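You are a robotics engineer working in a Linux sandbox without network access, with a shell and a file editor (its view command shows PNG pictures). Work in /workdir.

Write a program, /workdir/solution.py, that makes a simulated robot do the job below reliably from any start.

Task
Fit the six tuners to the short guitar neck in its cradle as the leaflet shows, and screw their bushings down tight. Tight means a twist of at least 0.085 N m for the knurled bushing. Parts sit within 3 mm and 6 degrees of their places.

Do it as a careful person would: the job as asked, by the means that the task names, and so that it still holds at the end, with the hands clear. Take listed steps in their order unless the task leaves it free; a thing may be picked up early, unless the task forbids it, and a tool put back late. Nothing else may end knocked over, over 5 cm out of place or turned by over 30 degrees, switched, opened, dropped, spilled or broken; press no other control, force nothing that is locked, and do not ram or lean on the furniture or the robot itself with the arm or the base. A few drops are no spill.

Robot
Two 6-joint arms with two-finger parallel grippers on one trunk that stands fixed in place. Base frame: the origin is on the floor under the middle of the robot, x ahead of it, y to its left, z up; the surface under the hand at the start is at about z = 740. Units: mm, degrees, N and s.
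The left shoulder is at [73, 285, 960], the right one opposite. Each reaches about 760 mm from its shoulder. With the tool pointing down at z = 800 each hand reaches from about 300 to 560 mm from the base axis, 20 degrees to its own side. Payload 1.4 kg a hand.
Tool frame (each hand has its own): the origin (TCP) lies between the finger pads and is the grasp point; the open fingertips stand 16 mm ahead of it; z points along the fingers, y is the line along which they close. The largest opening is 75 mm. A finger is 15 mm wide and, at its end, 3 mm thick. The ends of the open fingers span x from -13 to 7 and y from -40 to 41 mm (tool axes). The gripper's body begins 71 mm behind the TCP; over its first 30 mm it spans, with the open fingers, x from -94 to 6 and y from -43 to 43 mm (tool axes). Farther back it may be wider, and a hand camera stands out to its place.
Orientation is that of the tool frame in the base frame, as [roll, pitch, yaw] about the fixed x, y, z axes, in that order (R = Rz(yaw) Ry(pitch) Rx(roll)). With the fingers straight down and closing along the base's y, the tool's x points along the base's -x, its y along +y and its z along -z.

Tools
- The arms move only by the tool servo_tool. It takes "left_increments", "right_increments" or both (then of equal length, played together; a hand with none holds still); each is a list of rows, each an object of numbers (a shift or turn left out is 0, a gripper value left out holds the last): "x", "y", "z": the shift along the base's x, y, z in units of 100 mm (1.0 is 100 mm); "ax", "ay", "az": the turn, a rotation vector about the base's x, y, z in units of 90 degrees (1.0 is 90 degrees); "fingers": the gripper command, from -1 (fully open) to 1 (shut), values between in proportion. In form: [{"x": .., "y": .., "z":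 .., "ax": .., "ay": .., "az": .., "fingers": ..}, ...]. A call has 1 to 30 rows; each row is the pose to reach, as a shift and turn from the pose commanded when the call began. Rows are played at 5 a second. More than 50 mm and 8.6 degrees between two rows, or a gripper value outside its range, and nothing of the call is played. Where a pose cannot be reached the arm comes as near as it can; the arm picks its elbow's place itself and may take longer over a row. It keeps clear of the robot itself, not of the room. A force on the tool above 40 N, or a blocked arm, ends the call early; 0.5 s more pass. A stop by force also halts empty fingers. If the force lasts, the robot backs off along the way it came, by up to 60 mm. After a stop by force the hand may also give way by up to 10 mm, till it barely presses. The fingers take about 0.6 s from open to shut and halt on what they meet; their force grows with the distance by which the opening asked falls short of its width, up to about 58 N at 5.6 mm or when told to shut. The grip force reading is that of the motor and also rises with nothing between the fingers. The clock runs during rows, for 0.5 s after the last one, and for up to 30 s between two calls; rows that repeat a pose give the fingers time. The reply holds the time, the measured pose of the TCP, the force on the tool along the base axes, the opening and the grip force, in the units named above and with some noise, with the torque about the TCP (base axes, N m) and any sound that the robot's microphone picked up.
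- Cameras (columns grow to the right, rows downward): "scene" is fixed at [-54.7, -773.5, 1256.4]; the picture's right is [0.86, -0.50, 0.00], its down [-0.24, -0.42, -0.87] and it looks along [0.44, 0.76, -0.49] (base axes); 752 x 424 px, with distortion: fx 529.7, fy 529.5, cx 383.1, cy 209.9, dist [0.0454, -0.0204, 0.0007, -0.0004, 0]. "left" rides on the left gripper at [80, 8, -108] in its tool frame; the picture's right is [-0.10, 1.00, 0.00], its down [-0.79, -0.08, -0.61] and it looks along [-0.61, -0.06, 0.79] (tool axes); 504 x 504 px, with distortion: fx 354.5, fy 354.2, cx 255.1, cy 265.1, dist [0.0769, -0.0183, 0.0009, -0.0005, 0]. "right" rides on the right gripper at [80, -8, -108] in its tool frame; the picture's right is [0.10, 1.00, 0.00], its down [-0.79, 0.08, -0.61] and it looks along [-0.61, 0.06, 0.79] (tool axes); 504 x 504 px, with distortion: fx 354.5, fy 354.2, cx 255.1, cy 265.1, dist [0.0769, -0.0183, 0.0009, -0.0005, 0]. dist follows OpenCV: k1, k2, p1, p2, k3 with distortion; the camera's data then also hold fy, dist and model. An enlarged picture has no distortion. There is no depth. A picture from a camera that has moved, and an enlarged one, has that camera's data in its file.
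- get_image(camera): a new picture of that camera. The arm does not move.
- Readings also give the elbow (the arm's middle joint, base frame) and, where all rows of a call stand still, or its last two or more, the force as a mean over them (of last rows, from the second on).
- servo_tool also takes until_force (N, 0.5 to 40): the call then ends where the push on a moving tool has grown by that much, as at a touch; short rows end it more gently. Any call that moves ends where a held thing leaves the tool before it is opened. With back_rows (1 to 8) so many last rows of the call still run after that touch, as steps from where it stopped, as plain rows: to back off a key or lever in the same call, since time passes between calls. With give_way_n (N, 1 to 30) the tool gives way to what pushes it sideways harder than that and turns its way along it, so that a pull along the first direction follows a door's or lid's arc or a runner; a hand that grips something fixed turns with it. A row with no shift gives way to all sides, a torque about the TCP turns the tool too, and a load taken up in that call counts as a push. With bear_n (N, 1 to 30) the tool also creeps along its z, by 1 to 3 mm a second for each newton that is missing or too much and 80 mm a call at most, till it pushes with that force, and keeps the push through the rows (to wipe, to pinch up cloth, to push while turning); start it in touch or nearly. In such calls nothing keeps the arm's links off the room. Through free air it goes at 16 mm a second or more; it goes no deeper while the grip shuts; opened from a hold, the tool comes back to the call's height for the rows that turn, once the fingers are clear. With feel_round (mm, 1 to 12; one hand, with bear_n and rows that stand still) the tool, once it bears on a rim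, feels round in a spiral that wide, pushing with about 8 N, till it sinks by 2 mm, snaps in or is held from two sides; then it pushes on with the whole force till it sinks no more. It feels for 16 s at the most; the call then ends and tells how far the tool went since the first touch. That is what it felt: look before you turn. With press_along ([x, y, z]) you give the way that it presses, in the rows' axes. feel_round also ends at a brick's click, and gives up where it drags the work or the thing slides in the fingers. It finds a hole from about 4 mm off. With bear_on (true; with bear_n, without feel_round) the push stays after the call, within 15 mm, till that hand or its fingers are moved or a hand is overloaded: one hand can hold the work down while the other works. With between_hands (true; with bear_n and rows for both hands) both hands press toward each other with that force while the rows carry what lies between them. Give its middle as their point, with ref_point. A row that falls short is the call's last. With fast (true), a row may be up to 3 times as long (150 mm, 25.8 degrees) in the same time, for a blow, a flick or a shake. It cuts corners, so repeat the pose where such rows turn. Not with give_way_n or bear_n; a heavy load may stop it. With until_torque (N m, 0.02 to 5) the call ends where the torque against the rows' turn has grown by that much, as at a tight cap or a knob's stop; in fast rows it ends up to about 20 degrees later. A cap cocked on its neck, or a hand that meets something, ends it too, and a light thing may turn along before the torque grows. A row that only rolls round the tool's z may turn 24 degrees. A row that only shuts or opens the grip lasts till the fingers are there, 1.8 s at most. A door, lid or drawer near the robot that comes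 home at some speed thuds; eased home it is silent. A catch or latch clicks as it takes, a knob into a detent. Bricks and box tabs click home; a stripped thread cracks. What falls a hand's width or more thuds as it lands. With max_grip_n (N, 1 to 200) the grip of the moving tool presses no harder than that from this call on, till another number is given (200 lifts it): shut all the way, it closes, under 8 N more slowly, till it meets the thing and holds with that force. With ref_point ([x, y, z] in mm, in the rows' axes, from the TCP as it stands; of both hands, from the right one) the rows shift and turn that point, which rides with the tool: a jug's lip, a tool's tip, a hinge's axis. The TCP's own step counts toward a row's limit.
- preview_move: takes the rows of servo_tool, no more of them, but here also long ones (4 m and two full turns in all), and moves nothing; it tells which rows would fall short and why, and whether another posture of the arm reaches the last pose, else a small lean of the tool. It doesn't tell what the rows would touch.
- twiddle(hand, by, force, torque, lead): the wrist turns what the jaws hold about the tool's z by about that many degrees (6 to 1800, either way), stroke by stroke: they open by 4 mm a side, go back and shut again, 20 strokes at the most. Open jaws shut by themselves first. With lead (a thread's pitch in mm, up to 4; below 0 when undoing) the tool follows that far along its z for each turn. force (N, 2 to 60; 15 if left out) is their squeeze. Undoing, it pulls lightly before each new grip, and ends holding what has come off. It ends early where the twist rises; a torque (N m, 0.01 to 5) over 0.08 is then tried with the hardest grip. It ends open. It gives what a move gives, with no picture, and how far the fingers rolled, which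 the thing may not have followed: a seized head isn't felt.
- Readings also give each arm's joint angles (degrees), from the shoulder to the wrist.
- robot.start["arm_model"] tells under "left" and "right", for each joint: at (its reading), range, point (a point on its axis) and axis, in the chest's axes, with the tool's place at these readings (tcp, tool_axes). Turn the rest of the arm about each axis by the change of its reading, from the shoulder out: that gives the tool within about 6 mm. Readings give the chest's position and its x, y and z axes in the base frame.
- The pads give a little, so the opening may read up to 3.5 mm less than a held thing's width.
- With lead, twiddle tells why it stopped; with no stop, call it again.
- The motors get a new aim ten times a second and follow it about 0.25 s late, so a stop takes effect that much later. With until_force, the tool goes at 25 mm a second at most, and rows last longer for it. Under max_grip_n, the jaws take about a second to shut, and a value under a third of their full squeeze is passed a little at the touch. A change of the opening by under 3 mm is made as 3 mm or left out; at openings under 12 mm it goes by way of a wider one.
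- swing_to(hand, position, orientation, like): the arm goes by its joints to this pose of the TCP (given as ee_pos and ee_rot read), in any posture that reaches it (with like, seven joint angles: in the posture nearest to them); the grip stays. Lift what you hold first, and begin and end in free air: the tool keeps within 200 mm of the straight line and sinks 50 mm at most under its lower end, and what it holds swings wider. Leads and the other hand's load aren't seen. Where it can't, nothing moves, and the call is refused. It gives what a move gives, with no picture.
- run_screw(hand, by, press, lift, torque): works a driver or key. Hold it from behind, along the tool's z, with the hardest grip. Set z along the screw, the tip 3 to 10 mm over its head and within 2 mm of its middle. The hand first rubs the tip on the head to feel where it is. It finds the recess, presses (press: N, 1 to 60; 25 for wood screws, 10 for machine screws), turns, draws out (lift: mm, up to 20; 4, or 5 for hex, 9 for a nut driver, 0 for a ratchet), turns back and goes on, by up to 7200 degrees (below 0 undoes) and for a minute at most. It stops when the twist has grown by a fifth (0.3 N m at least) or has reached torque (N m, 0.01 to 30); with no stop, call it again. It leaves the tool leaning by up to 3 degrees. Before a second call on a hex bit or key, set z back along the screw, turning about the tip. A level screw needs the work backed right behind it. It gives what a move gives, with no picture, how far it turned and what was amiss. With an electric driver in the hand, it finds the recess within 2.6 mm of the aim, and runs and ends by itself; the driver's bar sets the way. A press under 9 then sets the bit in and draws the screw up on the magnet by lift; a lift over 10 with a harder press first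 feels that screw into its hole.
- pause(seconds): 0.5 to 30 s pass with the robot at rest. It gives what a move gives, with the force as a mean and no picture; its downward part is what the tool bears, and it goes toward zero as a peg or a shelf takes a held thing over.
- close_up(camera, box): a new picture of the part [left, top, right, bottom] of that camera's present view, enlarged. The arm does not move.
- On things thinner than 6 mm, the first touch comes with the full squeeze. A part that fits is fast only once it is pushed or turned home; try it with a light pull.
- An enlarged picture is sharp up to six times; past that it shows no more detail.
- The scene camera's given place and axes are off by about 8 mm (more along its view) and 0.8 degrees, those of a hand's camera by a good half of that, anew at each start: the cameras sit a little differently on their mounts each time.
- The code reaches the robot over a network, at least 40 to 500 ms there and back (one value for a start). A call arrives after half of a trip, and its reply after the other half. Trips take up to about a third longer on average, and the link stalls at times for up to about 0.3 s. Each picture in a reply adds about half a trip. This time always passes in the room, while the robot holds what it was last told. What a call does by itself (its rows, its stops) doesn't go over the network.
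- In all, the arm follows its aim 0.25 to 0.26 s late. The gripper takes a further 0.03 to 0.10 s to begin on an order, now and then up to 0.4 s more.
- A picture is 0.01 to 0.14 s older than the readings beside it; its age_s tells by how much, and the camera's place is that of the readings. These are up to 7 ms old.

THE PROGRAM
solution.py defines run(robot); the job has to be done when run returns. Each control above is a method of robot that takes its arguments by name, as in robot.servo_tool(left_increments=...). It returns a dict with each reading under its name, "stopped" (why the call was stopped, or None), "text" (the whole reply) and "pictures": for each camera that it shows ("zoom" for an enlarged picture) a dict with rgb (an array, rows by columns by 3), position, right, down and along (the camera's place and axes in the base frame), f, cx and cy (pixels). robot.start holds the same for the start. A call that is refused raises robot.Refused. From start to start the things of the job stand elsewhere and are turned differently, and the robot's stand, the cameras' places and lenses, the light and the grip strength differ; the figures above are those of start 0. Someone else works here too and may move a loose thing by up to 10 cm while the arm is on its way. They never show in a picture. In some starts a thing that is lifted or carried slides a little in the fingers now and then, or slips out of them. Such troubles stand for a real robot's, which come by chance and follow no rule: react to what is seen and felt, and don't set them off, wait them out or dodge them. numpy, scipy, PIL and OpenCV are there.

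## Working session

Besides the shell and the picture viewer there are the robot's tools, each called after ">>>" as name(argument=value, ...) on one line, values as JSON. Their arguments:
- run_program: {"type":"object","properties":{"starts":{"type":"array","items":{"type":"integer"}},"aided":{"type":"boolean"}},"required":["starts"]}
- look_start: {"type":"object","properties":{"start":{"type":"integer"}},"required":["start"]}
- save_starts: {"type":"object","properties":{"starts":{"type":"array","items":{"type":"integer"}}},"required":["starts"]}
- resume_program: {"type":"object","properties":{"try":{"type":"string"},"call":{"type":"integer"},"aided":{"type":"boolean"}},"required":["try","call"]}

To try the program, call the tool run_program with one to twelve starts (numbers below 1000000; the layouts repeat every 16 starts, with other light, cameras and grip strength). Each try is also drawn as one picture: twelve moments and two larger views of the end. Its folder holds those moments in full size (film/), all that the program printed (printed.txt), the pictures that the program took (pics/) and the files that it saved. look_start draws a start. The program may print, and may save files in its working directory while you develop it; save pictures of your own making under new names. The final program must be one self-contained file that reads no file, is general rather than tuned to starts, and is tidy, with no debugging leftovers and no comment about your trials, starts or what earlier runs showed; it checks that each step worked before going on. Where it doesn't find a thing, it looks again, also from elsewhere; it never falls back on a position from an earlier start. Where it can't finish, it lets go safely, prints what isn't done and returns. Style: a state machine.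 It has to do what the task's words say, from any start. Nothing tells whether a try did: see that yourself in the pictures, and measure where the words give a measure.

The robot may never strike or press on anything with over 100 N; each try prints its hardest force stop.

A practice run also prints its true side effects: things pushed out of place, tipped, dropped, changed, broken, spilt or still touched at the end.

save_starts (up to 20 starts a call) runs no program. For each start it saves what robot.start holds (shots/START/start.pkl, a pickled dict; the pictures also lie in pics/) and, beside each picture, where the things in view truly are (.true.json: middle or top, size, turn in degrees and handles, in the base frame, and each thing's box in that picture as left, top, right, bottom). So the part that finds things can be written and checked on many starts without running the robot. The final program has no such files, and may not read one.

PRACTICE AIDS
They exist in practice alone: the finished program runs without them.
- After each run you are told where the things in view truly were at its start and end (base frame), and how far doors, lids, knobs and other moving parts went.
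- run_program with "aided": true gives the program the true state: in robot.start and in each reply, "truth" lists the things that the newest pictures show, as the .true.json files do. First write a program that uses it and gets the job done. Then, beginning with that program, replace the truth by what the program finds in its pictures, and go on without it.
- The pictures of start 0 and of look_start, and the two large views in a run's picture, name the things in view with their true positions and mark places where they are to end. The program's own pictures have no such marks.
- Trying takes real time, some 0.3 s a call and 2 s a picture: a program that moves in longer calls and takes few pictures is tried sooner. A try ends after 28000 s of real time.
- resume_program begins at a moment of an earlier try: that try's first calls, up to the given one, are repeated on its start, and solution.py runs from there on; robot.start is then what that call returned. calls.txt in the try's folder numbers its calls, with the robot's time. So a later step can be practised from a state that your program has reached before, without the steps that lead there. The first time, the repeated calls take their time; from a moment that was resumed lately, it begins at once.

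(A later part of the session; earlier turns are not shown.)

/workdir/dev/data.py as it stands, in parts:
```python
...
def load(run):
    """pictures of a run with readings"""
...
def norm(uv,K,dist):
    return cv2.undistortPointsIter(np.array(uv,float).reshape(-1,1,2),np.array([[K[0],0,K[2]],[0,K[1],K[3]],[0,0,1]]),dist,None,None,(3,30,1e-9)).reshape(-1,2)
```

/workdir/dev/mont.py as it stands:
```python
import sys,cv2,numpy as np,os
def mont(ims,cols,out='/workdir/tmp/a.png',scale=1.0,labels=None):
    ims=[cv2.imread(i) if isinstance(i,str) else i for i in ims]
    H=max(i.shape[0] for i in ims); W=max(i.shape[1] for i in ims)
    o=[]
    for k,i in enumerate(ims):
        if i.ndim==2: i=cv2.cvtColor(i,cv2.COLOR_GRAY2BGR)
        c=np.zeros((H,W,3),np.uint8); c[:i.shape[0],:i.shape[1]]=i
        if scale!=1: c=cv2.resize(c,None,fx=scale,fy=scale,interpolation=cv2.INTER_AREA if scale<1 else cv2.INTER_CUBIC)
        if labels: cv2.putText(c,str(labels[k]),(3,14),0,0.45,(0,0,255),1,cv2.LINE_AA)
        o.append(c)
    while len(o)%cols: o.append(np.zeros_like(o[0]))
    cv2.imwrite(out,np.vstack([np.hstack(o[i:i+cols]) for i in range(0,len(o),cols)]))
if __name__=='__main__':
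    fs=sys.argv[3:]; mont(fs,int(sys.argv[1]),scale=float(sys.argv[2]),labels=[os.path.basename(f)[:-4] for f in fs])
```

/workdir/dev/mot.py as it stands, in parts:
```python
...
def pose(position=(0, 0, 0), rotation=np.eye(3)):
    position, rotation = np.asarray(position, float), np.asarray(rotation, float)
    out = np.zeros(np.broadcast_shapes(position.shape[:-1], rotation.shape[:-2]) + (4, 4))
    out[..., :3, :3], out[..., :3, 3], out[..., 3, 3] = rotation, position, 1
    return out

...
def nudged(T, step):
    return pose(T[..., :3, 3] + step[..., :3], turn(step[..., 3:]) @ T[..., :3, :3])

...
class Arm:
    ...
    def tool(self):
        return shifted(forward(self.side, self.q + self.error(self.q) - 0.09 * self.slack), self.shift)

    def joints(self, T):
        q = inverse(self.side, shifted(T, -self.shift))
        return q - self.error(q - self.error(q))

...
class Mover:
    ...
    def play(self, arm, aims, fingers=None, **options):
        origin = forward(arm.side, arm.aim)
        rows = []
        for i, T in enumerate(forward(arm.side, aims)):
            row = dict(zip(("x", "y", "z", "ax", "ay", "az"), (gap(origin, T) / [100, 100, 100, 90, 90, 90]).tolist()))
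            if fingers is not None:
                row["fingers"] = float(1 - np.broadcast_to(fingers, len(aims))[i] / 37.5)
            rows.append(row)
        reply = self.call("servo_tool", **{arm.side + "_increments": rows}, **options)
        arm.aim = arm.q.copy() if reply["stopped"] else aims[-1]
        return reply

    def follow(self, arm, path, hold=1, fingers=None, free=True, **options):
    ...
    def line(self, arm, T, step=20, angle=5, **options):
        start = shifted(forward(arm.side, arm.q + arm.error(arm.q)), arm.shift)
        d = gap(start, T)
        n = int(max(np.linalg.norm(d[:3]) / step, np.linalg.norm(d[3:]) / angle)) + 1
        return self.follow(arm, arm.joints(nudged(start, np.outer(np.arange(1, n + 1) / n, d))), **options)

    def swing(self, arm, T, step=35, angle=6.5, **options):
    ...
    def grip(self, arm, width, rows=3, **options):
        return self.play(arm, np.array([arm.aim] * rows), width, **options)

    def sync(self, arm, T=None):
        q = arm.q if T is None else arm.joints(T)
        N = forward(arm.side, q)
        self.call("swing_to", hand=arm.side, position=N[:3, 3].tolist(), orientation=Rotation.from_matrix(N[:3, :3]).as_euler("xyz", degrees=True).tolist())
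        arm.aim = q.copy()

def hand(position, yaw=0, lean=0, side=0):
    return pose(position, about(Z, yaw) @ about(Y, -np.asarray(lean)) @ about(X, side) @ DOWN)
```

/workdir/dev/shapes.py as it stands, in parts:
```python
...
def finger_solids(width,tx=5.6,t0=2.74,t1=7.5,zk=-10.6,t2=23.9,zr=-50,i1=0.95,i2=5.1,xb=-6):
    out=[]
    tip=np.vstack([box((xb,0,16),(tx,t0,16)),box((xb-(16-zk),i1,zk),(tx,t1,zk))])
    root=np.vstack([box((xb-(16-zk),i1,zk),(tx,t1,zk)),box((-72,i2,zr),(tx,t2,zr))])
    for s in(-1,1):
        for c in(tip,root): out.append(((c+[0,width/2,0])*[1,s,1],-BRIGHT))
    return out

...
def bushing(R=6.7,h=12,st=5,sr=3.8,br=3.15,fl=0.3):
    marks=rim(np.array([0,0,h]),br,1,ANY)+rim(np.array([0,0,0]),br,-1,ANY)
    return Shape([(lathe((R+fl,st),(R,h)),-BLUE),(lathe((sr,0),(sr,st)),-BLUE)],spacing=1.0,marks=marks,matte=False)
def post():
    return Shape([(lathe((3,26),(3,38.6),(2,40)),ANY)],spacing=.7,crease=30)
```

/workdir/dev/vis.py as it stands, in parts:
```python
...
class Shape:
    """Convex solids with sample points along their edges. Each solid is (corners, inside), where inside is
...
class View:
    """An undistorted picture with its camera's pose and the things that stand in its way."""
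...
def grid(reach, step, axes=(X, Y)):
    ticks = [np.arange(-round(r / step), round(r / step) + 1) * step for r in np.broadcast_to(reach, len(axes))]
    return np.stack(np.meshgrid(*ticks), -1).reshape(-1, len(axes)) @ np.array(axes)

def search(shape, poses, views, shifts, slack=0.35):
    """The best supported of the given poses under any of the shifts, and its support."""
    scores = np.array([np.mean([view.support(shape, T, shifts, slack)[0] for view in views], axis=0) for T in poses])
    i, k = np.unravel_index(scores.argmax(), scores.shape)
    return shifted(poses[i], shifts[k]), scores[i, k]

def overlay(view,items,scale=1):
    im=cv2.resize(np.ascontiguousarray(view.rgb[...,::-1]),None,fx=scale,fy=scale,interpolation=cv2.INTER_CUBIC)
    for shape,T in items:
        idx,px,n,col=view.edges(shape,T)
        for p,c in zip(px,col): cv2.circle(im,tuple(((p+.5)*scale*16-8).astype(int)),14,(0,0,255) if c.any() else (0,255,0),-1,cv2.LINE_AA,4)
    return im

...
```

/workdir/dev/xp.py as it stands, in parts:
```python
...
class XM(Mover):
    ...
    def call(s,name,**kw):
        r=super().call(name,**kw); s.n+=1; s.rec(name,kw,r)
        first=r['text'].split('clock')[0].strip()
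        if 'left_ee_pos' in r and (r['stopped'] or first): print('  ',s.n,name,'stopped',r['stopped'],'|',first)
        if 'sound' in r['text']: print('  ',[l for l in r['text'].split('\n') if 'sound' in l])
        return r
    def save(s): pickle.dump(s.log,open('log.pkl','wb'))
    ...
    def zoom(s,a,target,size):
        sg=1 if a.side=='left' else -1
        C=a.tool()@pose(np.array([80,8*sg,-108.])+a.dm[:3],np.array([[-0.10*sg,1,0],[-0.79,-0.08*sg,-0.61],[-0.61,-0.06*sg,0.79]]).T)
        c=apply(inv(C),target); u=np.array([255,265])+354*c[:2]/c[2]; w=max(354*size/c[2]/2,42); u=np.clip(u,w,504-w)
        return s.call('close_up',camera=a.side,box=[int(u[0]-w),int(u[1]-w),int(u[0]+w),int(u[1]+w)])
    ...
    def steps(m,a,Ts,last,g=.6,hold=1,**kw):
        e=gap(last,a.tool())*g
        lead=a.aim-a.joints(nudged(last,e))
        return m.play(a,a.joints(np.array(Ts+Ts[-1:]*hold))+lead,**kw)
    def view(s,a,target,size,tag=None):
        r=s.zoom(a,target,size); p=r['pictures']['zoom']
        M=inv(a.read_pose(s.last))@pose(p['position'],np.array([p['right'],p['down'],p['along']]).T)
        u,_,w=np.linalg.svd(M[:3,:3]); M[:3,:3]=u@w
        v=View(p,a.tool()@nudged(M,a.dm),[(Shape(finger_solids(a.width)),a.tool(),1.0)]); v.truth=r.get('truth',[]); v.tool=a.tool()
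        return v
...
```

View /workdir/tmp/a.png

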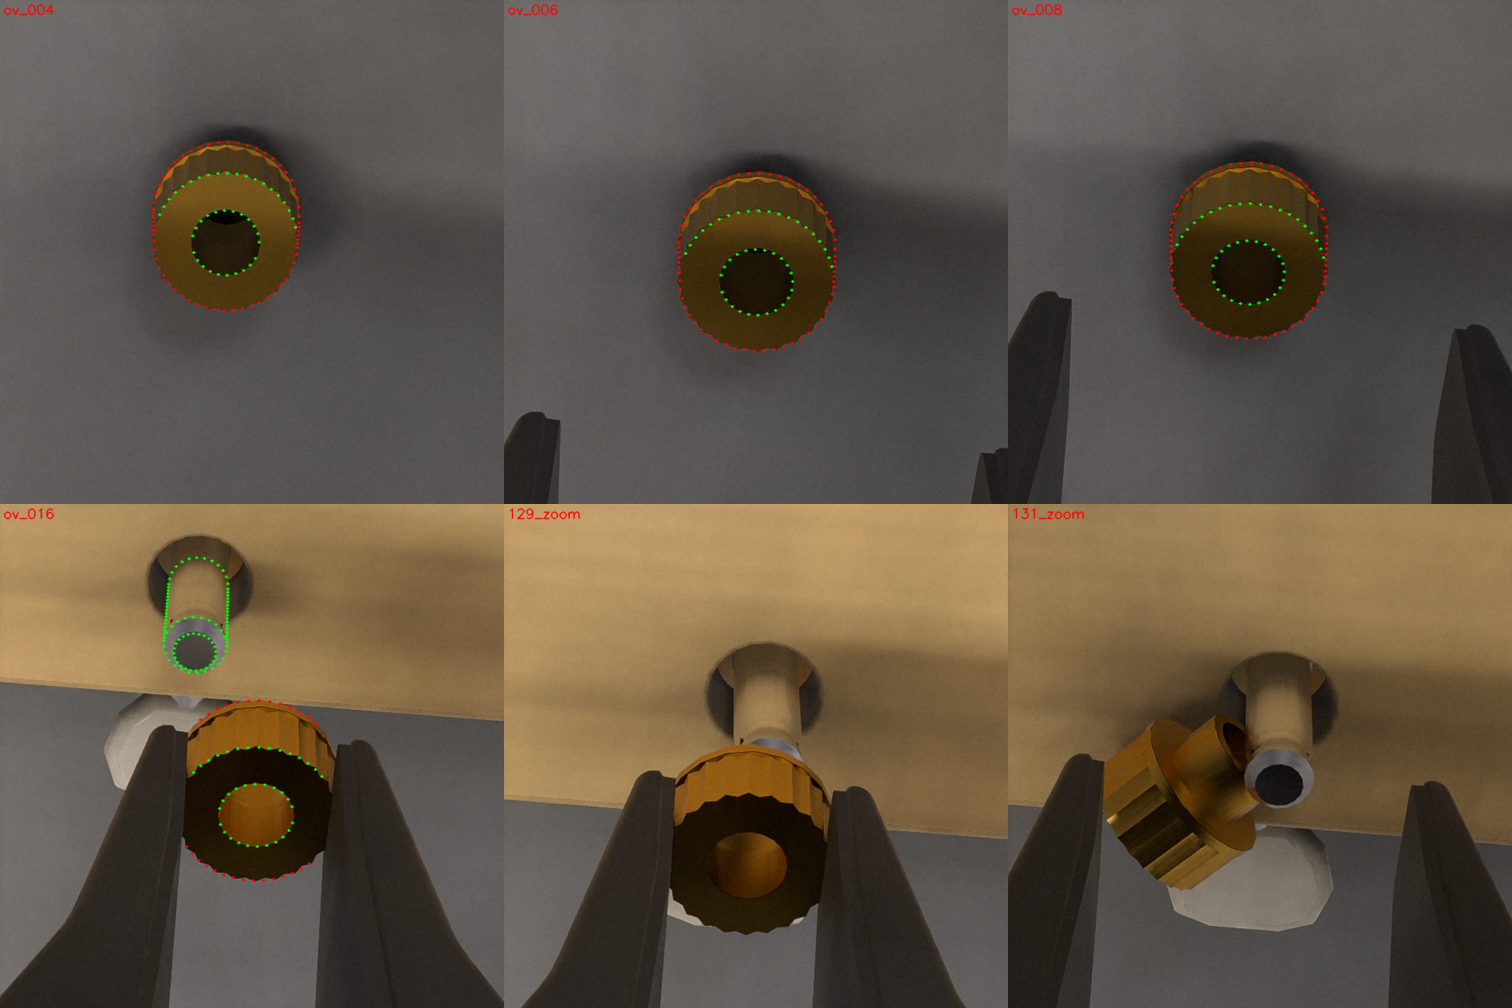

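```bash
cd /workdir; cat > dev/rv.py <<'E'
from xp import *
import glob,os
from mont import mont
DM={'right':np.load('/workdir/tmp/y_right.npy')[12:18],'left':np.array([-1,-3.2,5.2,-0.63,0.24,0.07])}
def views(run):
    L=pickle.load(open(run+'/log.pkl','rb')); fs=sorted(glob.glob(run+'/pics/*zoom.png'),key=lambda f:int(os.path.basename(f).split('_')[0])); out=[]; last=None
    E=[]
    for e in L:
        if 'left_ee_pos' in e['r']: last=e['r']
        if e['name']=='close_up': E.append((e,last))
    for (e,last),f in zip(E,fs[-len(E):]):
        h=e['kw']['camera']; p=dict(e['r']['pics']['zoom'],rgb=cv2.imread(f)[...,::-1])
        rp=pose(last[h+'_ee_pos'],Rotation.from_euler('xyz',last[h+'_ee_rot'],degrees=True).as_matrix())
        M=inv(rp)@pose(p['position'],np.array([p['right'],p['down'],p['along']]).T); u,_,w=np.linalg.svd(M[:3,:3]); M[:3,:3]=u@w
        v=View(p,e['tool'][h]@nudged(M,DM[h]),[(Shape(finger_solids(last[h+'_gripper_width'])),e['tool'][h],1.0)]); v.tool=e['tool'][h]; v.truth=e['r'].get('truth',[]); v.n=e['n']; v.name=os.path.basename(f); v.last=last; out.append(v)
    return out
E
cat > dev/t7.py <<'E'
from rv import *
V=views('runs/019_start0'); U,PO=bushing(),post(); HO=Shape([(box((-30,-30,-13),(30,30,0)),None)],marks=rim(np.zeros(3),5.1,1)); ims=[]
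for v in V[3],V[5]:
    print(v.n,v.tool[:3,3],[(t['centre']) for t in v.truth if 'bush' in t['name']])
    for dz in(0,2.4):
        TU,s=search(U,[v.tool@pose([0,0,22.6+dz],DOWN)],[v],grid(4,.2)); TU,_=fit(U,TU,[v],[2,2,.01,.5,.5,.01],[.6,.3,.3]); 
        w=View(dict(rgb=v.rgb,f=v.f,cx=v.centre[0],cy=v.centre[1]),v.camera,v.screens+[(U,TU,.3)])
        TP,s=search(PO,[pose([341.5,-107.4,764.3])],[w],grid(3,.2)); TP,_=fit(PO,TP,[w],[2,2,.01,.1,.1,.01],[.6,.3,.3])
        TH,s=search(HO,[pose([341.5,-107.4,788.8])],[w],grid(3,.2)); TH,_=fit(HO,TH,[w],[2,2,.01,.1,.1,.01],[.6,.3,.3])
        print(dz,'bush',TU[:3,3],(inv(v.tool)@TU)[:3,3],'post',TP[:3,3],'hole',TH[:3,3])
    ims.append(overlay(w,[(PO,TP),(HO,TH)]))
mont(ims,2,scale=1.4)
E
python3 dev/t7.py
```

```text
15 [ 342.22 -101.86  841.1 ] [[178.0, -236.0, 746.0], [347.0, -204.0, 746.0], [331.0, -257.0, 755.0], [343.0, -98.0, 824.0], [525.0, -289.0, 746.0]]
0 bush [ 342.1  -101.51  818.5 ] [ 0.27  0.25 22.6 ] post [ 341.58 -107.43  764.3 ] hole [ 341.97 -107.4   788.8 ]
2.4 bush [ 343.64 -101.29  816.1 ] [-1.26  0.46 25.01] post [ 341.58 -107.43  764.3 ] hole [ 341.97 -107.4   788.8 ]
34 [ 340.88 -108.04  827.83] [[178.0, -236.0, 746.0], [347.0, -204.0, 746.0], [331.0, -257.0, 755.0], [342.0, -106.0, 811.0], [525.0, -289.0, 746.0]]
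0 bush [ 340.47 -107.51  805.23] [ 0.29  0.52 22.6 ] post [ 340.4 -105.8  764.3] hole [ 340.25 -106.1   788.8 ]
2.4 bush [ 341.93 -107.31  802.83] [-1.17  0.72 24.99] post [ 340.4 -105.8  764.3] hole [ 340.25 -106.1   788.8 ]
```

```bash
cd /workdir; sed -n '80,88p' runs/019_start0/calls.txt; cat > solution.py <<'E'
import sys,os,time
sys.path.insert(0,'/workdir/dev')
from xp import *
def run(robot):
    m=XM(robot); a=m.R; l=m.L
    for x in(a,l): x.lag=np.array([0.1,0.35,0.27,0.8,0.5,0.7])
    U,PO=bushing(),post(); HO=Shape([(box((-30,-30,-13),(30,30,0)),None)],marks=rim(np.zeros(3),5.1,1))
    tr=lambda v,p,d=30:[(t['centre'],t['yaw'],t['tilt']) for t in v.truth if 'bushing' in t['name'] and np.linalg.norm(np.array(t['centre'])-p)<d]
    rel=pose([-1.26,0.46,25.0],DOWN); P=np.array([341.6,-107.4,788.8])
    at=lambda z:pose(P+off+[0,0,z])@hand([0,0,0])@pose(-rel[:3,3])
    def look(tag):
        v=m.view(a,P+[0,0,12],45); TU,s=search(U,[a.tool()@rel],[v],grid(1,.2)); TU,_=fit(U,TU,[v],[2,2,.01,.5,.5,.01],[.6,.3,.3]); v.screens.append((U,TU,.3))
        TH,s=search(HO,[pose(P)],[v],grid(3,.2)); TH,_=fit(HO,TH,[v],[2,2,.01,.1,.1,.01],[.6,.3,.3]); Q=TH[:3,3]-[.4,0,0]
        print(m.n,tag,'post',Q,'bush-post',TU[:3,3]-Q,'F',a.force,'inhand',(inv(a.tool())@TU)[:3,3],tr(v,P)); return Q
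    m.sync(a)
    for off in np.array([[0,0,0],[0,0,0],[0,0,0],[.7,0,0],[-.7,0,0],[0,.7,0],[0,-.7,0],[1.4,0,0],[-1.4,0,0],[0,1.4,0],[0,-1.4,0],[0,0,0],[0,0,0]]):
        print('off',off)
        m.line(a,at(28),hold=0); m.line(a,at(23),hold=2); m.steps(a,[at(21),at(20)],at(23),.8); P=look('hover')
        m.steps(a,[at(18),at(16.5)],at(20),.7); look('a'); m.steps(a,[at(15),at(13.5)],at(16.5),.0); look('b')
    m.save()
E
```

```text
80 106.0 s servo_tool
81 108.5 s servo_tool
82 110.1 s servo_tool
83 112.4 s servo_tool
84 112.6 s close_up
85 112.9 s close_up
86 114.3 s servo_tool
87 115.6 s servo_tool
88 116.8 s servo_tool
```

>>> resume_program(try="019_start0", call=85, aided=true)

```text
start 0: the program ran to its end; ended at 203 s after 105 calls; force stops 0; side effects: tn bush4 is still touched; picture: runs/020_start0/film.png
truly, at the start (base frame, mm): short guitar neck middle [472.0, 124.0, 753.0], turned -88.0 degrees; sealed tuner middle [332.0, -445.0, 760.0], turned -9.0 degrees; sealed tuner middle [625.0, -275.0, 760.0], turned -54.0 degrees; sealed tuner middle [337.0, -310.0, 769.0], turned 180.0 degrees; sealed tuner middle [397.0, -320.0, 769.0], turned -163.0 degrees; sealed tuner middle [207.0, -170.0, 760.0], turned -8.0 degrees; sealed tuner middle [526.0, -226.0, 760.0], turned -2.0 degrees; knurled bushing middle [215.0, -1.0, 746.0], turned -2.0 degrees; knurled bushing middle [347.0, -204.0, 746.0], turned 155.0 degrees; knurled bushing middle [331.0, -257.0, 755.0], turned -41.0 degrees; knurled bushing middle [396.0, -188.0, 746.0], turned -160.0 degrees; knurled bushing middle [525.0, -289.0, 746.0], turned -42.0 degrees; tuner board middle [357.0, -285.0, 749.0], turned -90.0 degrees; neck cradle middle [317.0, 120.0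, 765.0], turned -90.0 degrees; red patch lead middle [439.0, -567.0, 743.0]; tuner leaflet middle [663.0, -21.0, 873.0], turned -93.0 degrees
truly, at the end (base frame, mm): short guitar neck middle [316.0, 112.0, 790.0], turned -90.0 degrees; sealed tuner middle [356.0, -105.0, 786.0], turned -90.0 degrees; sealed tuner middle [625.0, -275.0, 760.0], turned -54.0 degrees; sealed tuner middle [337.0, -310.0, 769.0], turned 180.0 degrees; sealed tuner middle [397.0, -320.0, 769.0], turned -163.0 degrees; sealed tuner middle [207.0, -170.0, 760.0], turned -8.0 degrees; sealed tuner middle [526.0, -226.0, 760.0], turned -2.0 degrees; knurled bushing middle [347.0, -204.0, 746.0], turned 155.0 degrees; knurled bushing middle [331.0, -257.0, 755.0], turned -41.0 degrees; knurled bushing middle [341.0, -104.0, 809.0], turned -161.0 degrees; knurled bushing middle [525.0, -289.0, 746.0], turned -42.0 degrees; neck cradle middle [317.0, 120.0, 765.0], turned -90.0 degrees; tuner board middle [357.0, -285.0, 749.0], turned -90.0 degrees; tuner leaflet middle [663.0, -21.0, 873.0], turned -93.0 degrees
40.74 -105.94  788.8 ] bush-post [ 1.33 -0.21 15.26] F [-2.7 -1.3  6. ] inhand [-1.19  0.5  25.  ] [([342.0, -105.0, 811.0], -161.0, 0)]
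off [-1.4  0.   0. ]
69 hover post [ 340.5  -105.78  788.8 ] bush-post [-2.71 -1.28 18.93] F [-3.3 -1.   0.9] inhand [-1.47  0.78 25.  ] [([338.0, -106.0, 815.0], -161.0, 1)]
71 a post [ 340.   -106.12  788.8 ] bush-post [-1.23 -0.14 16.32] F [-2.8 -1.9  1. ] inhand [-1.48  0.64 25.  ] [([340.0, -105.0, 813.0], -161.0, 1)]
73 b post [ 339.86 -106.34  788.8 ] bush-post [-0.03  0.31 14.11] F [-1.2 -1.3  1.9] inhand [-1.58  0.33 25.  ] [([340.0, -104.0, 811.0], -161.0, 1)]
off [0.  1.4 0. ]
77 hover post [ 340.78 -105.37  788.8 ] bush-post [ 0.65  2.35 20.65] F [-1.6 -1.   1. ] inhand [-1.05  0.7  25.  ] [([342.0, -102.0, 816.0], -161.0, 0)]
79 a post [ 341.28 -105.63  788.8 ] bush-post [ 0.18  1.54 16.71] F [-0.3  0.2  1.2] inhand [-1.56  0.37 25.  ] [([341.0, -103.0, 812.0], -161.0, 0)]
81 b post [ 340.67 -105.99  788.8 ] bush-post [-0.41  1.44 15.08] F [ 4.   1.3 10.4] inhand [-1.21  0.36 25.  ] [([340.0, -103.0, 811.0], -161.0, 0)]
off [ 0.  -1.4  0. ]
85 hover post [ 341.48 -106.08  788.8 ] bush-post [-0.68 -0.62 18.07] F [-4.2 -1.4  1.4] inhand [-1.76  0.71 25.  ] [([340.0, -105.0, 814.0], -161.0, 1)]
87 a post [ 341.22 -105.98  788.8 ] bush-post [-0.45 -1.38 16.98] F [-4.2 -2.5 -0.1] inhand [-1.5   0.86 25.  ] [([340.0, -106.0, 813.0], -161.0, 1)]
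89 b post [ 340.42 -106.57  788.8 ] bush-post [-0.11 -1.22 14.74] F [-3.1 -1.8  4.9] inhand [-1.18  0.45 25.  ] [([340.0, -105.0, 811.0], -161.0, 1)]
off [0. 0. 0.]
93 hover post [ 340.36 -105.58  788.8 ] bush-post [ 0.26 -1.19 20.25] F [ 1.2  0.4 -0.1] inhand [-1.27  0.54 25.  ] [([341.0, -106.0, 816.0], -161.0, 1)]
95 a post [ 340.83 -105.53  788.8 ] bush-post [ 0.44  0.35 17.94] F [ 0.2 -1.2  1.2] inhand [-1.71  0.41 25.  ] [([341.0, -104.0, 814.0], -161.0, 0)]
97 b post [ 340.85 -104.97  788.8 ] bush-post [ 0.21 -0.18 14.95] F [-0.4  0.3  3. ] inhand [-1.54  0.59 25.  ] [([341.0, -104.0, 811.0], -161.0, 0)]
off [0. 0. 0.]
101 hover post [ 340.56 -105.2   788.8 ] bush-post [-1.07 -0.51 18.99] F [ 0.9 -0.2  2.7] inhand [-1.07  0.73 25.  ] [([340.0, -105.0, 815.0], -161.0, 1)]
103 a post [ 340.58 -105.29  788.8 ] bush-post [ 0.29  0.29 16.12] F [-0.5 -0.7  1.6] inhand [-1.25  0.63 25.  ] [([341.0, -104.0, 812.0], -161.0, 0)]
105 b post [ 340.62 -105.57  788.8 ] bush-post [ 0.12  0.21 13.52] F [ 0.2 -0.4  2.3] inhand [-1.25  0.23 25.  ] [([341.0, -104.0, 809.0], -161.0, 1)]
```

```bash
cd /workdir; cut -c1-190 runs/020_start0/printed.txt | sed 's/post \[[^]]*\] bush/bush/' | head -42; tail -2 runs/020_start0/calls.txt
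```

```text
off [0. 0. 0.]
5 hover bush-post [ 0.9  -1.61 20.35] F [0.1 2.6 1.8] inhand [-1.11  0.62 25.  ] [([342.0, -106.0, 816.0], -160.0, 0)]
7 a bush-post [ 1.58 -1.19 16.49] F [-0.2 -0.2  1.5] inhand [-0.95  0.5  25.  ] [([343.0, -106.0, 812.0], -160.0, 0)]
9 b bush-post [ 1.15 -1.3  14.96] F [4.6 1.  9.9] inhand [-0.99  0.47 25.  ] [([342.0, -106.0, 811.0], -160.0, 0)]
off [0. 0. 0.]
13 hover bush-post [ 0.43  0.27 19.81] F [-3.2 -2.3 -0.3] inhand [-1.29  0.61 25.  ] [([342.0, -104.0, 816.0], -161.0, 0)]
15 a bush-post [-0.44  0.69 16.46] F [-1.3 -1.1  0.9] inhand [-1.65  0.85 25.  ] [([341.0, -104.0, 812.0], -161.0, 0)]
17 b bush-post [-0.19  0.81 15.03] F [ 0.8 -0.4  2.3] inhand [-1.51  0.43 25.  ] [([341.0, -104.0, 811.0], -161.0, 0)]
off [0. 0. 0.]
21 hover bush-post [-0.83 -0.05 19.49] F [-1.2 -0.1  1.8] inhand [-1.53  0.52 25.  ] [([340.0, -104.0, 815.0], -160.0, 1)]
23 a bush-post [-0.03  0.68 16.1 ] F [0.  1.3 1.9] inhand [-1.43  0.67 25.  ] [([341.0, -104.0, 812.0], -160.0, 0)]
25 b bush-post [-0.31  0.13 12.64] F [-0.7 -0.2  0.9] inhand [-1.5   0.62 25.  ] [([341.0, -104.0, 808.0], -160.0, 0)]
off [0.7 0.  0. ]
29 hover bush-post [ 0.19 -0.25 18.95] F [0.2 0.2 1.3] inhand [-1.11  0.31 25.  ] [([341.0, -105.0, 815.0], -161.0, 0)]
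31 a bush-post [ 0.24 -0.23 16.35] F [ 0.  -0.8  1.4] inhand [-0.74  0.09 25.  ] [([341.0, -105.0, 812.0], -161.0, 0)]
33 b bush-post [ 0.24 -0.11 12.86] F [ 0.2 -0.1  2.1] inhand [-1.33  0.46 25.  ] [([341.0, -104.0, 809.0], -161.0, 0)]
off [-0.7  0.   0. ]
37 hover bush-post [-0.06 -0.05 19.57] F [ 2.   0.5 -0.8] inhand [-1.04  0.64 25.  ] [([341.0, -104.0, 815.0], -161.0, 0)]
39 a bush-post [ 1.65  0.96 17.93] F [0.6 0.  2.4] inhand [-1.67  0.52 25.  ] [([342.0, -104.0, 814.0], -161.0, 0)]
41 b bush-post [ 0.7   1.26 15.4 ] F [ 0.2 -0.8  3.6] inhand [-1.46  0.48 25.  ] [([342.0, -103.0, 811.0], -161.0, 0)]
off [0.  0.7 0. ]
45 hover bush-post [-0.19  1.07 19.45] F [ 0.5 -1.4  1.3] inhand [-0.82  0.62 25.  ] [([341.0, -103.0, 815.0], -161.0, 0)]
47 a bush-post [ 0.09  1.57 15.74] F [0.1 0.  1.3] inhand [-1.03  0.52 25.  ] [([341.0, -103.0, 811.0], -161.0, 0)]
49 b bush-post [ 0.53  1.8  14.65] F [-2.  -3.   8.3] inhand [-1.56  0.29 25.  ] [([341.0, -103.0, 811.0], -161.0, 0)]
off [ 0.  -0.7  0. ]
53 hover bush-post [-0.53  0.32 20.23] F [-2.1  0.3  2. ] inhand [-1.14  0.49 25.  ] [([340.0, -104.0, 816.0], -161.0, 0)]
55 a bush-post [-1.13 -0.01 16.87] F [0.9 0.3 2.1] inhand [-1.13  0.68 25.  ] [([340.0, -104.0, 813.0], -161.0, 0)]
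57 b bush-post [-0.4   0.04 12.47] F [0.6 0.6 1.5] inhand [-1.6   0.43 25.  ] [([340.0, -104.0, 808.0], -161.0, 0)]
off [1.4 0.  0. ]
61 hover bush-post [ 1.72 -0.14 19.49] F [1.  1.7 1.5] inhand [-1.82  0.53 25.  ] [([342.0, -105.0, 816.0], -161.0, 0)]
63 a bush-post [ 1.91  0.09 16.98] F [-0.9  0.2  1.9] inhand [-1.05  0.8  25.  ] [([343.0, -104.0, 813.0], -161.0, 0)]
65 b bush-post [ 1.33 -0.21 15.26] F [-2.7 -1.3  6. ] inhand [-1.19  0.5  25.  ] [([342.0, -105.0, 811.0], -161.0, 0)]
off [-1.4  0.   0. ]
69 hover bush-post [-2.71 -1.28 18.93] F [-3.3 -1.   0.9] inhand [-1.47  0.78 25.  ] [([338.0, -106.0, 815.0], -161.0, 1)]
71 a bush-post [-1.23 -0.14 16.32] F [-2.8 -1.9  1. ] inhand [-1.48  0.64 25.  ] [([340.0, -105.0, 813.0], -161.0, 1)]
73 b bush-post [-0.03  0.31 14.11] F [-1.2 -1.3  1.9] inhand [-1.58  0.33 25.  ] [([340.0, -104.0, 811.0], -161.0, 1)]
off [0.  1.4 0. ]
77 hover bush-post [ 0.65  2.35 20.65] F [-1.6 -1.   1. ] inhand [-1.05  0.7  25.  ] [([342.0, -102.0, 816.0], -161.0, 0)]
79 a bush-post [ 0.18  1.54 16.71] F [-0.3  0.2  1.2] inhand [-1.56  0.37 25.  ] [([341.0, -103.0, 812.0], -161.0, 0)]
81 b bush-post [-0.41  1.44 15.08] F [ 4.   1.3 10.4] inhand [-1.21  0.36 25.  ] [([340.0, -103.0, 811.0], -161.0, 0)]
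off [ 0.  -1.4  0. ]
85 hover bush-post [-0.68 -0.62 18.07] F [-4.2 -1.4  1.4] inhand [-1.76  0.71 25.  ] [([340.0, -105.0, 814.0], -161.0, 1)]
189 203.0 s servo_tool
190 203.2 s close_up
```

```bash
cd /workdir
cat > solution.py <<'E'
import sys,os,time
sys.path.insert(0,'/workdir/dev')
from xp import *
def run(robot):
    m=XM(robot); a=m.R; l=m.L
    for x in(a,l): x.lag=np.array([0.1,0.35,0.27,0.8,0.5,0.7])
    tr=lambda v,p,d=30:[(t['name'][:7],t['centre'],t['yaw'],t['tilt']) for t in v.truth if np.linalg.norm(np.array(t['centre'])-p)<d]
    rel=pose([-1.26,0.46,25.0],DOWN); P=np.array([340.6,-105.5,788.8])
    at=lambda z:pose(P+[0,0,z])@hand([0,0,0])@pose(-rel[:3,3])
    def look(tag):
        v=m.view(a,P+[0,0,6],45); print(m.n,tag,'foot',(a.tool()@rel)[:3,3]-P,'F',a.force,a.torque,a.width,tr(v,P))
    m.sync(a); last=13
    for z in(10,6,3,1,-1,-3,-5):
        m.steps(a,[at((z+last)/2),at(z)],at(last),0); look(z); last=z
        if a.force[2]>8: break
    m.grip(a,24); look('open')
    m.call('pause',seconds=1); look('open')
    r=m.call('twiddle',hand='right',by=360,force=15,torque=0.1,lead=0.8); print(r['text']); look('tw')
    r=m.call('twiddle',hand='right',by=360,force=15,torque=0.1,lead=0.8); print(r['text'].split('clock')[0]); look('tw')
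    m.save()
E
```

```text
(no output)
```

>>> resume_program(try="020_start0", call=190, aided=true)

```text
start 0: the program ran to its end; ended at 346 s after 21 calls; force stops 0; side effects: none; picture: runs/021_start0/film.png
truly, at the start (base frame, mm): short guitar neck middle [472.0, 124.0, 753.0], turned -88.0 degrees; sealed tuner middle [332.0, -445.0, 760.0], turned -9.0 degrees; sealed tuner middle [625.0, -275.0, 760.0], turned -54.0 degrees; sealed tuner middle [337.0, -310.0, 769.0], turned 180.0 degrees; sealed tuner middle [397.0, -320.0, 769.0], turned -163.0 degrees; sealed tuner middle [207.0, -170.0, 760.0], turned -8.0 degrees; sealed tuner middle [526.0, -226.0, 760.0], turned -2.0 degrees; knurled bushing middle [215.0, -1.0, 746.0], turned -2.0 degrees; knurled bushing middle [347.0, -204.0, 746.0], turned 155.0 degrees; knurled bushing middle [331.0, -257.0, 755.0], turned -41.0 degrees; knurled bushing middle [396.0, -188.0, 746.0], turned -160.0 degrees; knurled bushing middle [525.0, -289.0, 746.0], turned -42.0 degrees; tuner board middle [357.0, -285.0, 749.0], turned -90.0 degrees; neck cradle middle [317.0, 120.0, 765.0], turned -90.0 degrees; red patch lead middle [439.0, -567.0, 743.0]; tuner leaflet middle [663.0, -21.0, 873.0], turned -93.0 degrees
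truly, at the end (base frame, mm): short guitar neck middle [315.0, 111.0, 790.0], turned -90.0 degrees; sealed tuner middle [355.0, -106.0, 786.0], turned -91.0 degrees; sealed tuner middle [625.0, -275.0, 760.0], turned -54.0 degrees; sealed tuner middle [337.0, -310.0, 769.0], turned 180.0 degrees; sealed tuner middle [397.0, -320.0, 769.0], turned -163.0 degrees; sealed tuner middle [207.0, -170.0, 760.0], turned -8.0 degrees; sealed tuner middle [526.0, -226.0, 760.0], turned -2.0 degrees; knurled bushing middle [347.0, -204.0, 746.0], turned 155.0 degrees; knurled bushing middle [331.0, -257.0, 755.0], turned -41.0 degrees; knurled bushing middle [340.0, -105.0, 797.0], turned -94.0 degrees; knurled bushing middle [525.0, -289.0, 746.0], turned -42.0 degrees; neck cradle middle [317.0, 120.0, 765.0], turned -90.0 degrees; tuner board middle [357.0, -285.0, 749.0], turned -90.0 degrees; tuner leaflet middle [663.0, -21.0, 873.0], turned -93.0 degrees
9 -0.28 11.43] F [-2.8 -1.3  1.8] [-0.06  0.04 -0.04] 12.7 [('sealed ', [356.0, -105.0, 786.0], -90.0, 0), ('knurled', [340.0, -104.0, 807.0], -161.0, 1)]
5 6 foot [-0.05  0.24  8.57] F [0.  0.  1.5] [-0.03  0.04  0.  ] 12.7 [('sealed ', [356.0, -105.0, 786.0], -90.0, 0), ('knurled', [340.0, -104.0, 804.0], -161.0, 1)]
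7 3 foot [-0.61 -0.34  6.08] F [ 0.6 -0.1  1.7] [-0.01  0.04  0.  ] 12.7 [('sealed ', [355.0, -105.0, 786.0], -90.0, 1), ('knurled', [340.0, -105.0, 802.0], -161.0, 1)]
9 1 foot [-0.26 -0.03  2.58] F [-1.8 -0.7  2.8] [ 0.03 -0.02 -0.02] 12.7 [('sealed ', [356.0, -105.0, 785.0], -90.0, 0), ('knurled', [341.0, -104.0, 798.0], -161.0, 0)]
11 -1 foot [-0.46  0.23  2.09] F [-1.3 -0.6  6.5] [ 0.01 -0.07  0.  ] 12.7 [('sealed ', [356.0, -105.0, 785.0], -90.0, 0), ('knurled', [341.0, -104.0, 798.0], -161.0, 0)]
13 -3 foot [-0.52 -0.04  1.64] F [-1.4 -1.6  9.4] [-0.04 -0.03 -0.03] 12.7 [('sealed ', [355.0, -104.0, 785.0], -90.0, 0), ('knurled', [340.0, -104.0, 798.0], -161.0, 0)]
15 open foot [-0.53 -0.15 -1.86] F [-0.98 -0.79  2.89] [-0.01  0.04  0.02] 23.7 [('sealed ', [355.0, -105.0, 786.0], -90.0, 0), ('knurled', [340.0, -105.0, 798.0], -161.0, 0)]
17 open foot [-0.47 -0.15 -1.91] F [-1.24 -0.69  1.43] [-0.04  0.02  0.04] 23.7 [('sealed ', [355.0, -105.0, 786.0], -90.0, 0), ('knurled', [340.0, -105.0, 798.0], -161.0, 0)]
clock: 282.0
left_ee_pos: [309.5, 106.8, 875.5]
left_ee_rot: [175.0, 2.5, 91.4]
left_wrist_force: [0.2, 0.8, 0.7]
left_mean force: [-0.08, -0.11, -0.24]
left_wrist_torque: [-0.03, -0.02, 0.0]
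left_gripper_width: 62.3
left_grip_force: 0.1
left_joint angles: [44.3, 15.4, 0.0, 111.2, 48.1, 91.9, -44.2]
left_elbow: [125.0, 237.0, 1214.0]
right_ee_pos: [336.7, -97.3, 818.6]
right_ee_rot: [175.6, -0.5, 123.4]
right_wrist_force: [1.6, 0.5, -0.2]
right_mean force: [1.8, 1.24, -0.65]
right_wrist_torque: [0.05, -0.02, 0.05]
right_gripper_width: 21.9
right_grip_force: 0.0
right_joint angles: [28.4, 22.3, 0.0, 117.0, 36.4, 89.1, 85.1]
right_elbow: [166.1, -243.0, 1203.8]
chest position: [0.0, 0.2, 960.2]
chest axes: [[1.0, 0.0, 0.0], [0.0, 1.0, 0.0], [0.0, 0.0, 1.0]]
fingers rolled: 300.0
strokes: 7
19 tw foot [-1.72 -2.68 -1.01] F [ 1.8   1.24 -0.65] [ 0.05 -0.02  0.05] 21.9 [('sealed ', [355.0, -106.0, 786.0], -90.0, 2), ('knurled', [340.0, -106.0, 798.0], -172.0, 2)]

21 tw foot [-0.96 -3.91  0.86] F [ 2.98  1.14 -0.94] [ 0.02 -0.06  0.04] 22.3 [('sealed ', [355.0, -106.0, 786.0], -91.0, 3), ('knurled', [340.0, -105.0, 797.0], -94.0, 3)]
```

```bash
cd /workdir; tail -8 runs/021_start0/calls.txt; python3 - <<'E'
import pickle
L=pickle.load(open('runs/021_start0/log.pkl','rb'))
for a,b in zip(L,L[1:]): print(b['name'],round(b['t']-a['t'],1),end='; ')
E
cat > solution.py <<'E'
import sys,os,time
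sys.path.insert(0,'/workdir/dev')
from xp import *
def run(robot):
    m=XM(robot); a=m.R; l=m.L
    for x in(a,l): x.lag=np.array([0.1,0.35,0.27,0.8,0.5,0.7])
    tr=lambda v,p,d=30:[(t['name'][:7],t['centre'],t['yaw'],t['tilt']) for t in v if np.linalg.norm(np.array(t['centre'])-p)<d or 'guitar' in t['name']]
    P=np.array([340.,-106.,788.8])
    at=lambda z,yaw:hand(P+np.multiply.outer(z+16+0*np.asarray(yaw),Z),yaw)
    def look(tag,T):
        r=m.zoom(a,P+[0,0,6],45); print(m.n,tag,m.last['clock'],'err',gap(T,a.tool()),'F',a.force,a.torque,a.width,tr(r['truth'],P))
    m.line(a,at(25,0),hold=1); q=a.joints(at(8,0)); print(q); y0=q[5]
    for y in(-100,100): print(a.joints(at(8,y0+y)))
    def sweep(z0,z1,ya,yb,step,**kw):
        n=int(abs(yb-ya)/step)+1; return m.follow(a,a.joints(at(np.linspace(z0,z1,n+1)[1:],np.linspace(ya,yb,n+1)[1:])),free=False,**kw)
    s=1 if a.joints(at(8,10))[5]>q[5] else -1; mid=-s*q[5]; ya,yb=mid+105,mid-105
    m.grip(a,26); sweep(25,25,0,ya,8); z=7.5; m.line(a,at(z,ya),step=5,hold=2)
    for k in range(8):
        look('start',at(z,ya))
        m.grip(a,0,4,max_grip_n=15); t=time.time()
        sweep(z,z-.5,ya,yb,8 if k<3 else 22,fast=k>=3,hold=1); z-=.5; t=time.time()-t; look('turned %.1f'%t,at(z,yb))
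        m.grip(a,26,2); sweep(z,z,yb,ya,22,fast=True,hold=1)
    m.save()
E
```

```text
204 214.8 s servo_tool
205 214.9 s close_up
206 216.7 s pause
207 216.8 s close_up
208 282.0 s twiddle
209 282.2 s close_up
210 345.5 s twiddle
211 345.6 s close_up
swing_to 1.2; servo_tool 1.2; close_up 1.0; servo_tool 1.3; close_up 0.7; servo_tool 1.9; close_up 0.8; servo_tool 1.6; close_up 0.7; servo_tool 1.6; close_up 0.7; servo_tool 1.7; close_up 0.7; servo_tool 1.3; close_up 0.6; pause 0.7; close_up 0.8; twiddle 52.0; close_up 1.1; twiddle 45.7; close_up 1.1; 
```

>>> resume_program(try="021_start0", call=211, aided=true)

```text
start 0: the program crashed; ended at 353 s after 4 calls; force stops 0; side effects: none; picture: runs/022_start0/film.png
truly, at the start (base frame, mm): short guitar neck middle [472.0, 124.0, 753.0], turned -88.0 degrees; sealed tuner middle [332.0, -445.0, 760.0], turned -9.0 degrees; sealed tuner middle [625.0, -275.0, 760.0], turned -54.0 degrees; sealed tuner middle [337.0, -310.0, 769.0], turned 180.0 degrees; sealed tuner middle [397.0, -320.0, 769.0], turned -163.0 degrees; sealed tuner middle [207.0, -170.0, 760.0], turned -8.0 degrees; sealed tuner middle [526.0, -226.0, 760.0], turned -2.0 degrees; knurled bushing middle [215.0, -1.0, 746.0], turned -2.0 degrees; knurled bushing middle [347.0, -204.0, 746.0], turned 155.0 degrees; knurled bushing middle [331.0, -257.0, 755.0], turned -41.0 degrees; knurled bushing middle [396.0, -188.0, 746.0], turned -160.0 degrees; knurled bushing middle [525.0, -289.0, 746.0], turned -42.0 degrees; tuner board middle [357.0, -285.0, 749.0], turned -90.0 degrees; neck cradle middle [317.0, 120.0, 765.0], turned -90.0 degrees; red patch lead middle [439.0, -567.0, 743.0]; tuner leaflet middle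 [663.0, -21.0, 873.0], turned -93.0 degrees
truly, at the end (base frame, mm): short guitar neck middle [315.0, 111.0, 790.0], turned -90.0 degrees; sealed tuner middle [355.0, -106.0, 786.0], turned -91.0 degrees; sealed tuner middle [625.0, -275.0, 760.0], turned -54.0 degrees; sealed tuner middle [337.0, -310.0, 769.0], turned 180.0 degrees; sealed tuner middle [397.0, -320.0, 769.0], turned -163.0 degrees; sealed tuner middle [207.0, -170.0, 760.0], turned -8.0 degrees; sealed tuner middle [526.0, -226.0, 760.0], turned -2.0 degrees; knurled bushing middle [215.0, -1.0, 746.0], turned -2.0 degrees; knurled bushing middle [347.0, -204.0, 746.0], turned 155.0 degrees; knurled bushing middle [331.0, -257.0, 755.0], turned -41.0 degrees; knurled bushing middle [340.0, -105.0, 797.0], turned -94.0 degrees; knurled bushing middle [525.0, -289.0, 746.0], turned -42.0 degrees; neck cradle middle [317.0, 120.0, 765.0], turned -90.0 degrees; tuner board middle [357.0, -285.0, 749.0], turned -90.0 degrees; tuner leaflet middle [663.0, -21.0, 873.0], turned -93.0 degrees
[ 32.82  30.02 104.58  41.95   0.52  31.83]
[ 29.37  21.96 117.22  37.47   0.52  96.55]
[ 44.58  23.36 115.11  38.17   0.52 -88.23]
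Traceback (most recent call last):
  File "solution.py", line 17, in run
    m.grip(a,26); sweep(25,25,0,ya,8); z=7.5; m.line(a,at(z,ya),step=5,hold=2)
                                              ~~~~~~^^^^^^^^^^^^^^^^^^^^^^^^^^
  File "/workdir/dev/mot.py", line 180, in line
    return self.follow(arm, arm.joints(nudged(start, np.outer(np.arange(1, n + 1) / n, d))), **options)
           ~~~~~~~~~~~^^^^^^^^^^^^^^^^^^^^^^^^^^^^^^^^^^^^^^^^^^^^^^^^^^^^^^^^^^^^^^^^^^^^^^^^^^^^^^^^^
  File "/workdir/dev/mot.py", line 167, in follow
    reply = self.play(arm, aims[first:first + 30], fingers, **options)
  File "/workdir/dev/mot.py", line 154, in play
    reply = self.call("servo_tool", **{arm.side + "_increments": rows}, **options)
  File "/workdir/dev/xp.py", line 17, in call
    r=super().call(name,**kw); s.n+=1; s.rec(name,kw,r)
  File "/workdir/dev/mot.py", line 139, in call
    reply = getattr(self.robot, name)(**arguments)
Refused: row 1 steps farther than a row can; nothing moved
```

```bash
cd /workdir; tail -4 runs/022_start0/calls.txt; sed -i 's/sweep(25,25,0,ya,8); z=7.5;/r=sweep(25,25,0,ya,8); print(r["text"],a.q,a.aim); z=7.5;/' solution.py
```

```text
211 345.6 s close_up
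212 349.4 s servo_tool
213 350.7 s servo_tool
214 353.1 s servo_tool
```

>>> resume_program(try="021_start0", call=211, aided=true)

```text
start 0: the program crashed; ended at 353 s after 4 calls; force stops 0; side effects: none; picture: runs/023_start0/film.png
truly, at the start (base frame, mm): short guitar neck middle [472.0, 124.0, 753.0], turned -88.0 degrees; sealed tuner middle [332.0, -445.0, 760.0], turned -9.0 degrees; sealed tuner middle [625.0, -275.0, 760.0], turned -54.0 degrees; sealed tuner middle [337.0, -310.0, 769.0], turned 180.0 degrees; sealed tuner middle [397.0, -320.0, 769.0], turned -163.0 degrees; sealed tuner middle [207.0, -170.0, 760.0], turned -8.0 degrees; sealed tuner middle [526.0, -226.0, 760.0], turned -2.0 degrees; knurled bushing middle [215.0, -1.0, 746.0], turned -2.0 degrees; knurled bushing middle [347.0, -204.0, 746.0], turned 155.0 degrees; knurled bushing middle [331.0, -257.0, 755.0], turned -41.0 degrees; knurled bushing middle [396.0, -188.0, 746.0], turned -160.0 degrees; knurled bushing middle [525.0, -289.0, 746.0], turned -42.0 degrees; tuner board middle [357.0, -285.0, 749.0], turned -90.0 degrees; neck cradle middle [317.0, 120.0, 765.0], turned -90.0 degrees; red patch lead middle [439.0, -567.0, 743.0]; tuner leaflet middle [663.0, -21.0, 873.0], turned -93.0 degrees
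truly, at the end (base frame, mm): short guitar neck middle [315.0, 111.0, 790.0], turned -90.0 degrees; sealed tuner middle [355.0, -106.0, 786.0], turned -91.0 degrees; sealed tuner middle [625.0, -275.0, 760.0], turned -54.0 degrees; sealed tuner middle [337.0, -310.0, 769.0], turned 180.0 degrees; sealed tuner middle [397.0, -320.0, 769.0], turned -163.0 degrees; sealed tuner middle [207.0, -170.0, 760.0], turned -8.0 degrees; sealed tuner middle [526.0, -226.0, 760.0], turned -2.0 degrees; knurled bushing middle [215.0, -1.0, 746.0], turned -2.0 degrees; knurled bushing middle [347.0, -204.0, 746.0], turned 155.0 degrees; knurled bushing middle [331.0, -257.0, 755.0], turned -41.0 degrees; knurled bushing middle [340.0, -105.0, 797.0], turned -94.0 degrees; knurled bushing middle [525.0, -289.0, 746.0], turned -42.0 degrees; neck cradle middle [317.0, 120.0, 765.0], turned -90.0 degrees; tuner board middle [357.0, -285.0, 749.0], turned -90.0 degrees; tuner leaflet middle [663.0, -21.0, 873.0], turned -93.0 degrees

[ 44.58  23.36 115.11  38.17   0.52 -88.23]
clock: 353.1
left_ee_pos: [309.3, 107.0, 875.5]
left_ee_rot: [175.0, 2.5, 91.4]
left_wrist_force: [0.1, -0.1, -0.6]
left_wrist_torque: [0.01, -0.03, -0.01]
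left_gripper_width: 62.3
left_grip_force: 0.0
left_joint angles: [44.3, 15.4, 0.0, 111.2, 48.1, 91.9, -44.2]
left_elbow: [125.0, 237.1, 1213.8]
right_ee_pos: [334.0, -93.5, 834.0]
right_ee_rot: [-178.4, 2.7, -114.0]
right_wrist_force: [2.7, 1.3, -1.3]
right_wrist_torque: [-0.05, 0.02, -0.04]
right_gripper_width: 26.2
right_grip_force: 0.0
right_joint angles: [40.3, 28.4, 0.0, 102.9, 45.7, 90.3, -25.6]
right_elbow: [171.0, -206.0, 1192.0]
right hand out of reach, approached as far as the arm can: row 9 (row 9: the arm would meet the other arm; short by 1.0 mm and 3.0 degrees)
right joints allow a turn about the tool's z of: [150.0, 0.0]
chest position: [0.0, 0.2, 960.2]
chest axes: [[1.0, 0.0, 0.0], [0.0, 1.0, 0.0], [0.0, 0.0, 1.0]] [ 40.32  28.32 102.92  45.63   0.27 -25.65] [ 44.75  20.09 115.04  40.58  -0.02 -94.07]
Traceback (most recent call last):
  File "solution.py", line 17, in run
    m.grip(a,26); r=sweep(25,25,0,ya,8); print(r["text"],a.q,a.aim); z=7.5; m.line(a,at(z,ya),step=5,hold=2)
                                                                            ~~~~~~^^^^^^^^^^^^^^^^^^^^^^^^^^
  File "/workdir/dev/mot.py", line 180, in line
    return self.follow(arm, arm.joints(nudged(start, np.outer(np.arange(1, n + 1) / n, d))), **options)
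           ~~~~~~~~~~~^^^^^^^^^^^^^^^^^^^^^^^^^^^^^^^^^^^^^^^^^^^^^^^^^^^^^^^^^^^^^^^^^^^^^^^^^^^^^^^^^
  File "/workdir/dev/mot.py", line 167, in follow
    reply = self.play(arm, aims[first:first + 30], fingers, **options)
  File "/workdir/dev/mot.py", line 154, in play
    reply = self.call("servo_tool", **{arm.side + "_increments": rows}, **options)
  File "/workdir/dev/xp.py", line 17, in call
    r=super().call(name,**kw); s.n+=1; s.rec(name,kw,r)
  File "/workdir/dev/mot.py", line 139, in call
    reply = getattr(self.robot, name)(**arguments)
Refused: row 1 steps farther than a row can; nothing moved
```

```bash
cd /workdir
python3 - <<'E'
s=open('dev/mot.py').read()
s=s.replace('''        arm.aim = arm.q.copy() if reply["stopped"] else aims[-1]''','''        if "out of reach" in reply["text"] and not reply["stopped"]:
            reply["stopped"] = "out of reach"
            print(reply["text"].split("out of reach")[1].split("\\n")[0])
        arm.aim = arm.q.copy() if reply["stopped"] else aims[-1]''')
open('dev/mot.py','w').write(s)
s=open('solution.py').read()
s=s.replace('print(r["text"],a.q,a.aim); ','').replace("    m.line(a,at(25,0),hold=1)","    m.swing(l,hand([300,420,900],30)); m.line(a,at(25,0),hold=1)")
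open('solution.py','w').write(s)
E
```

```text
(no output)
```

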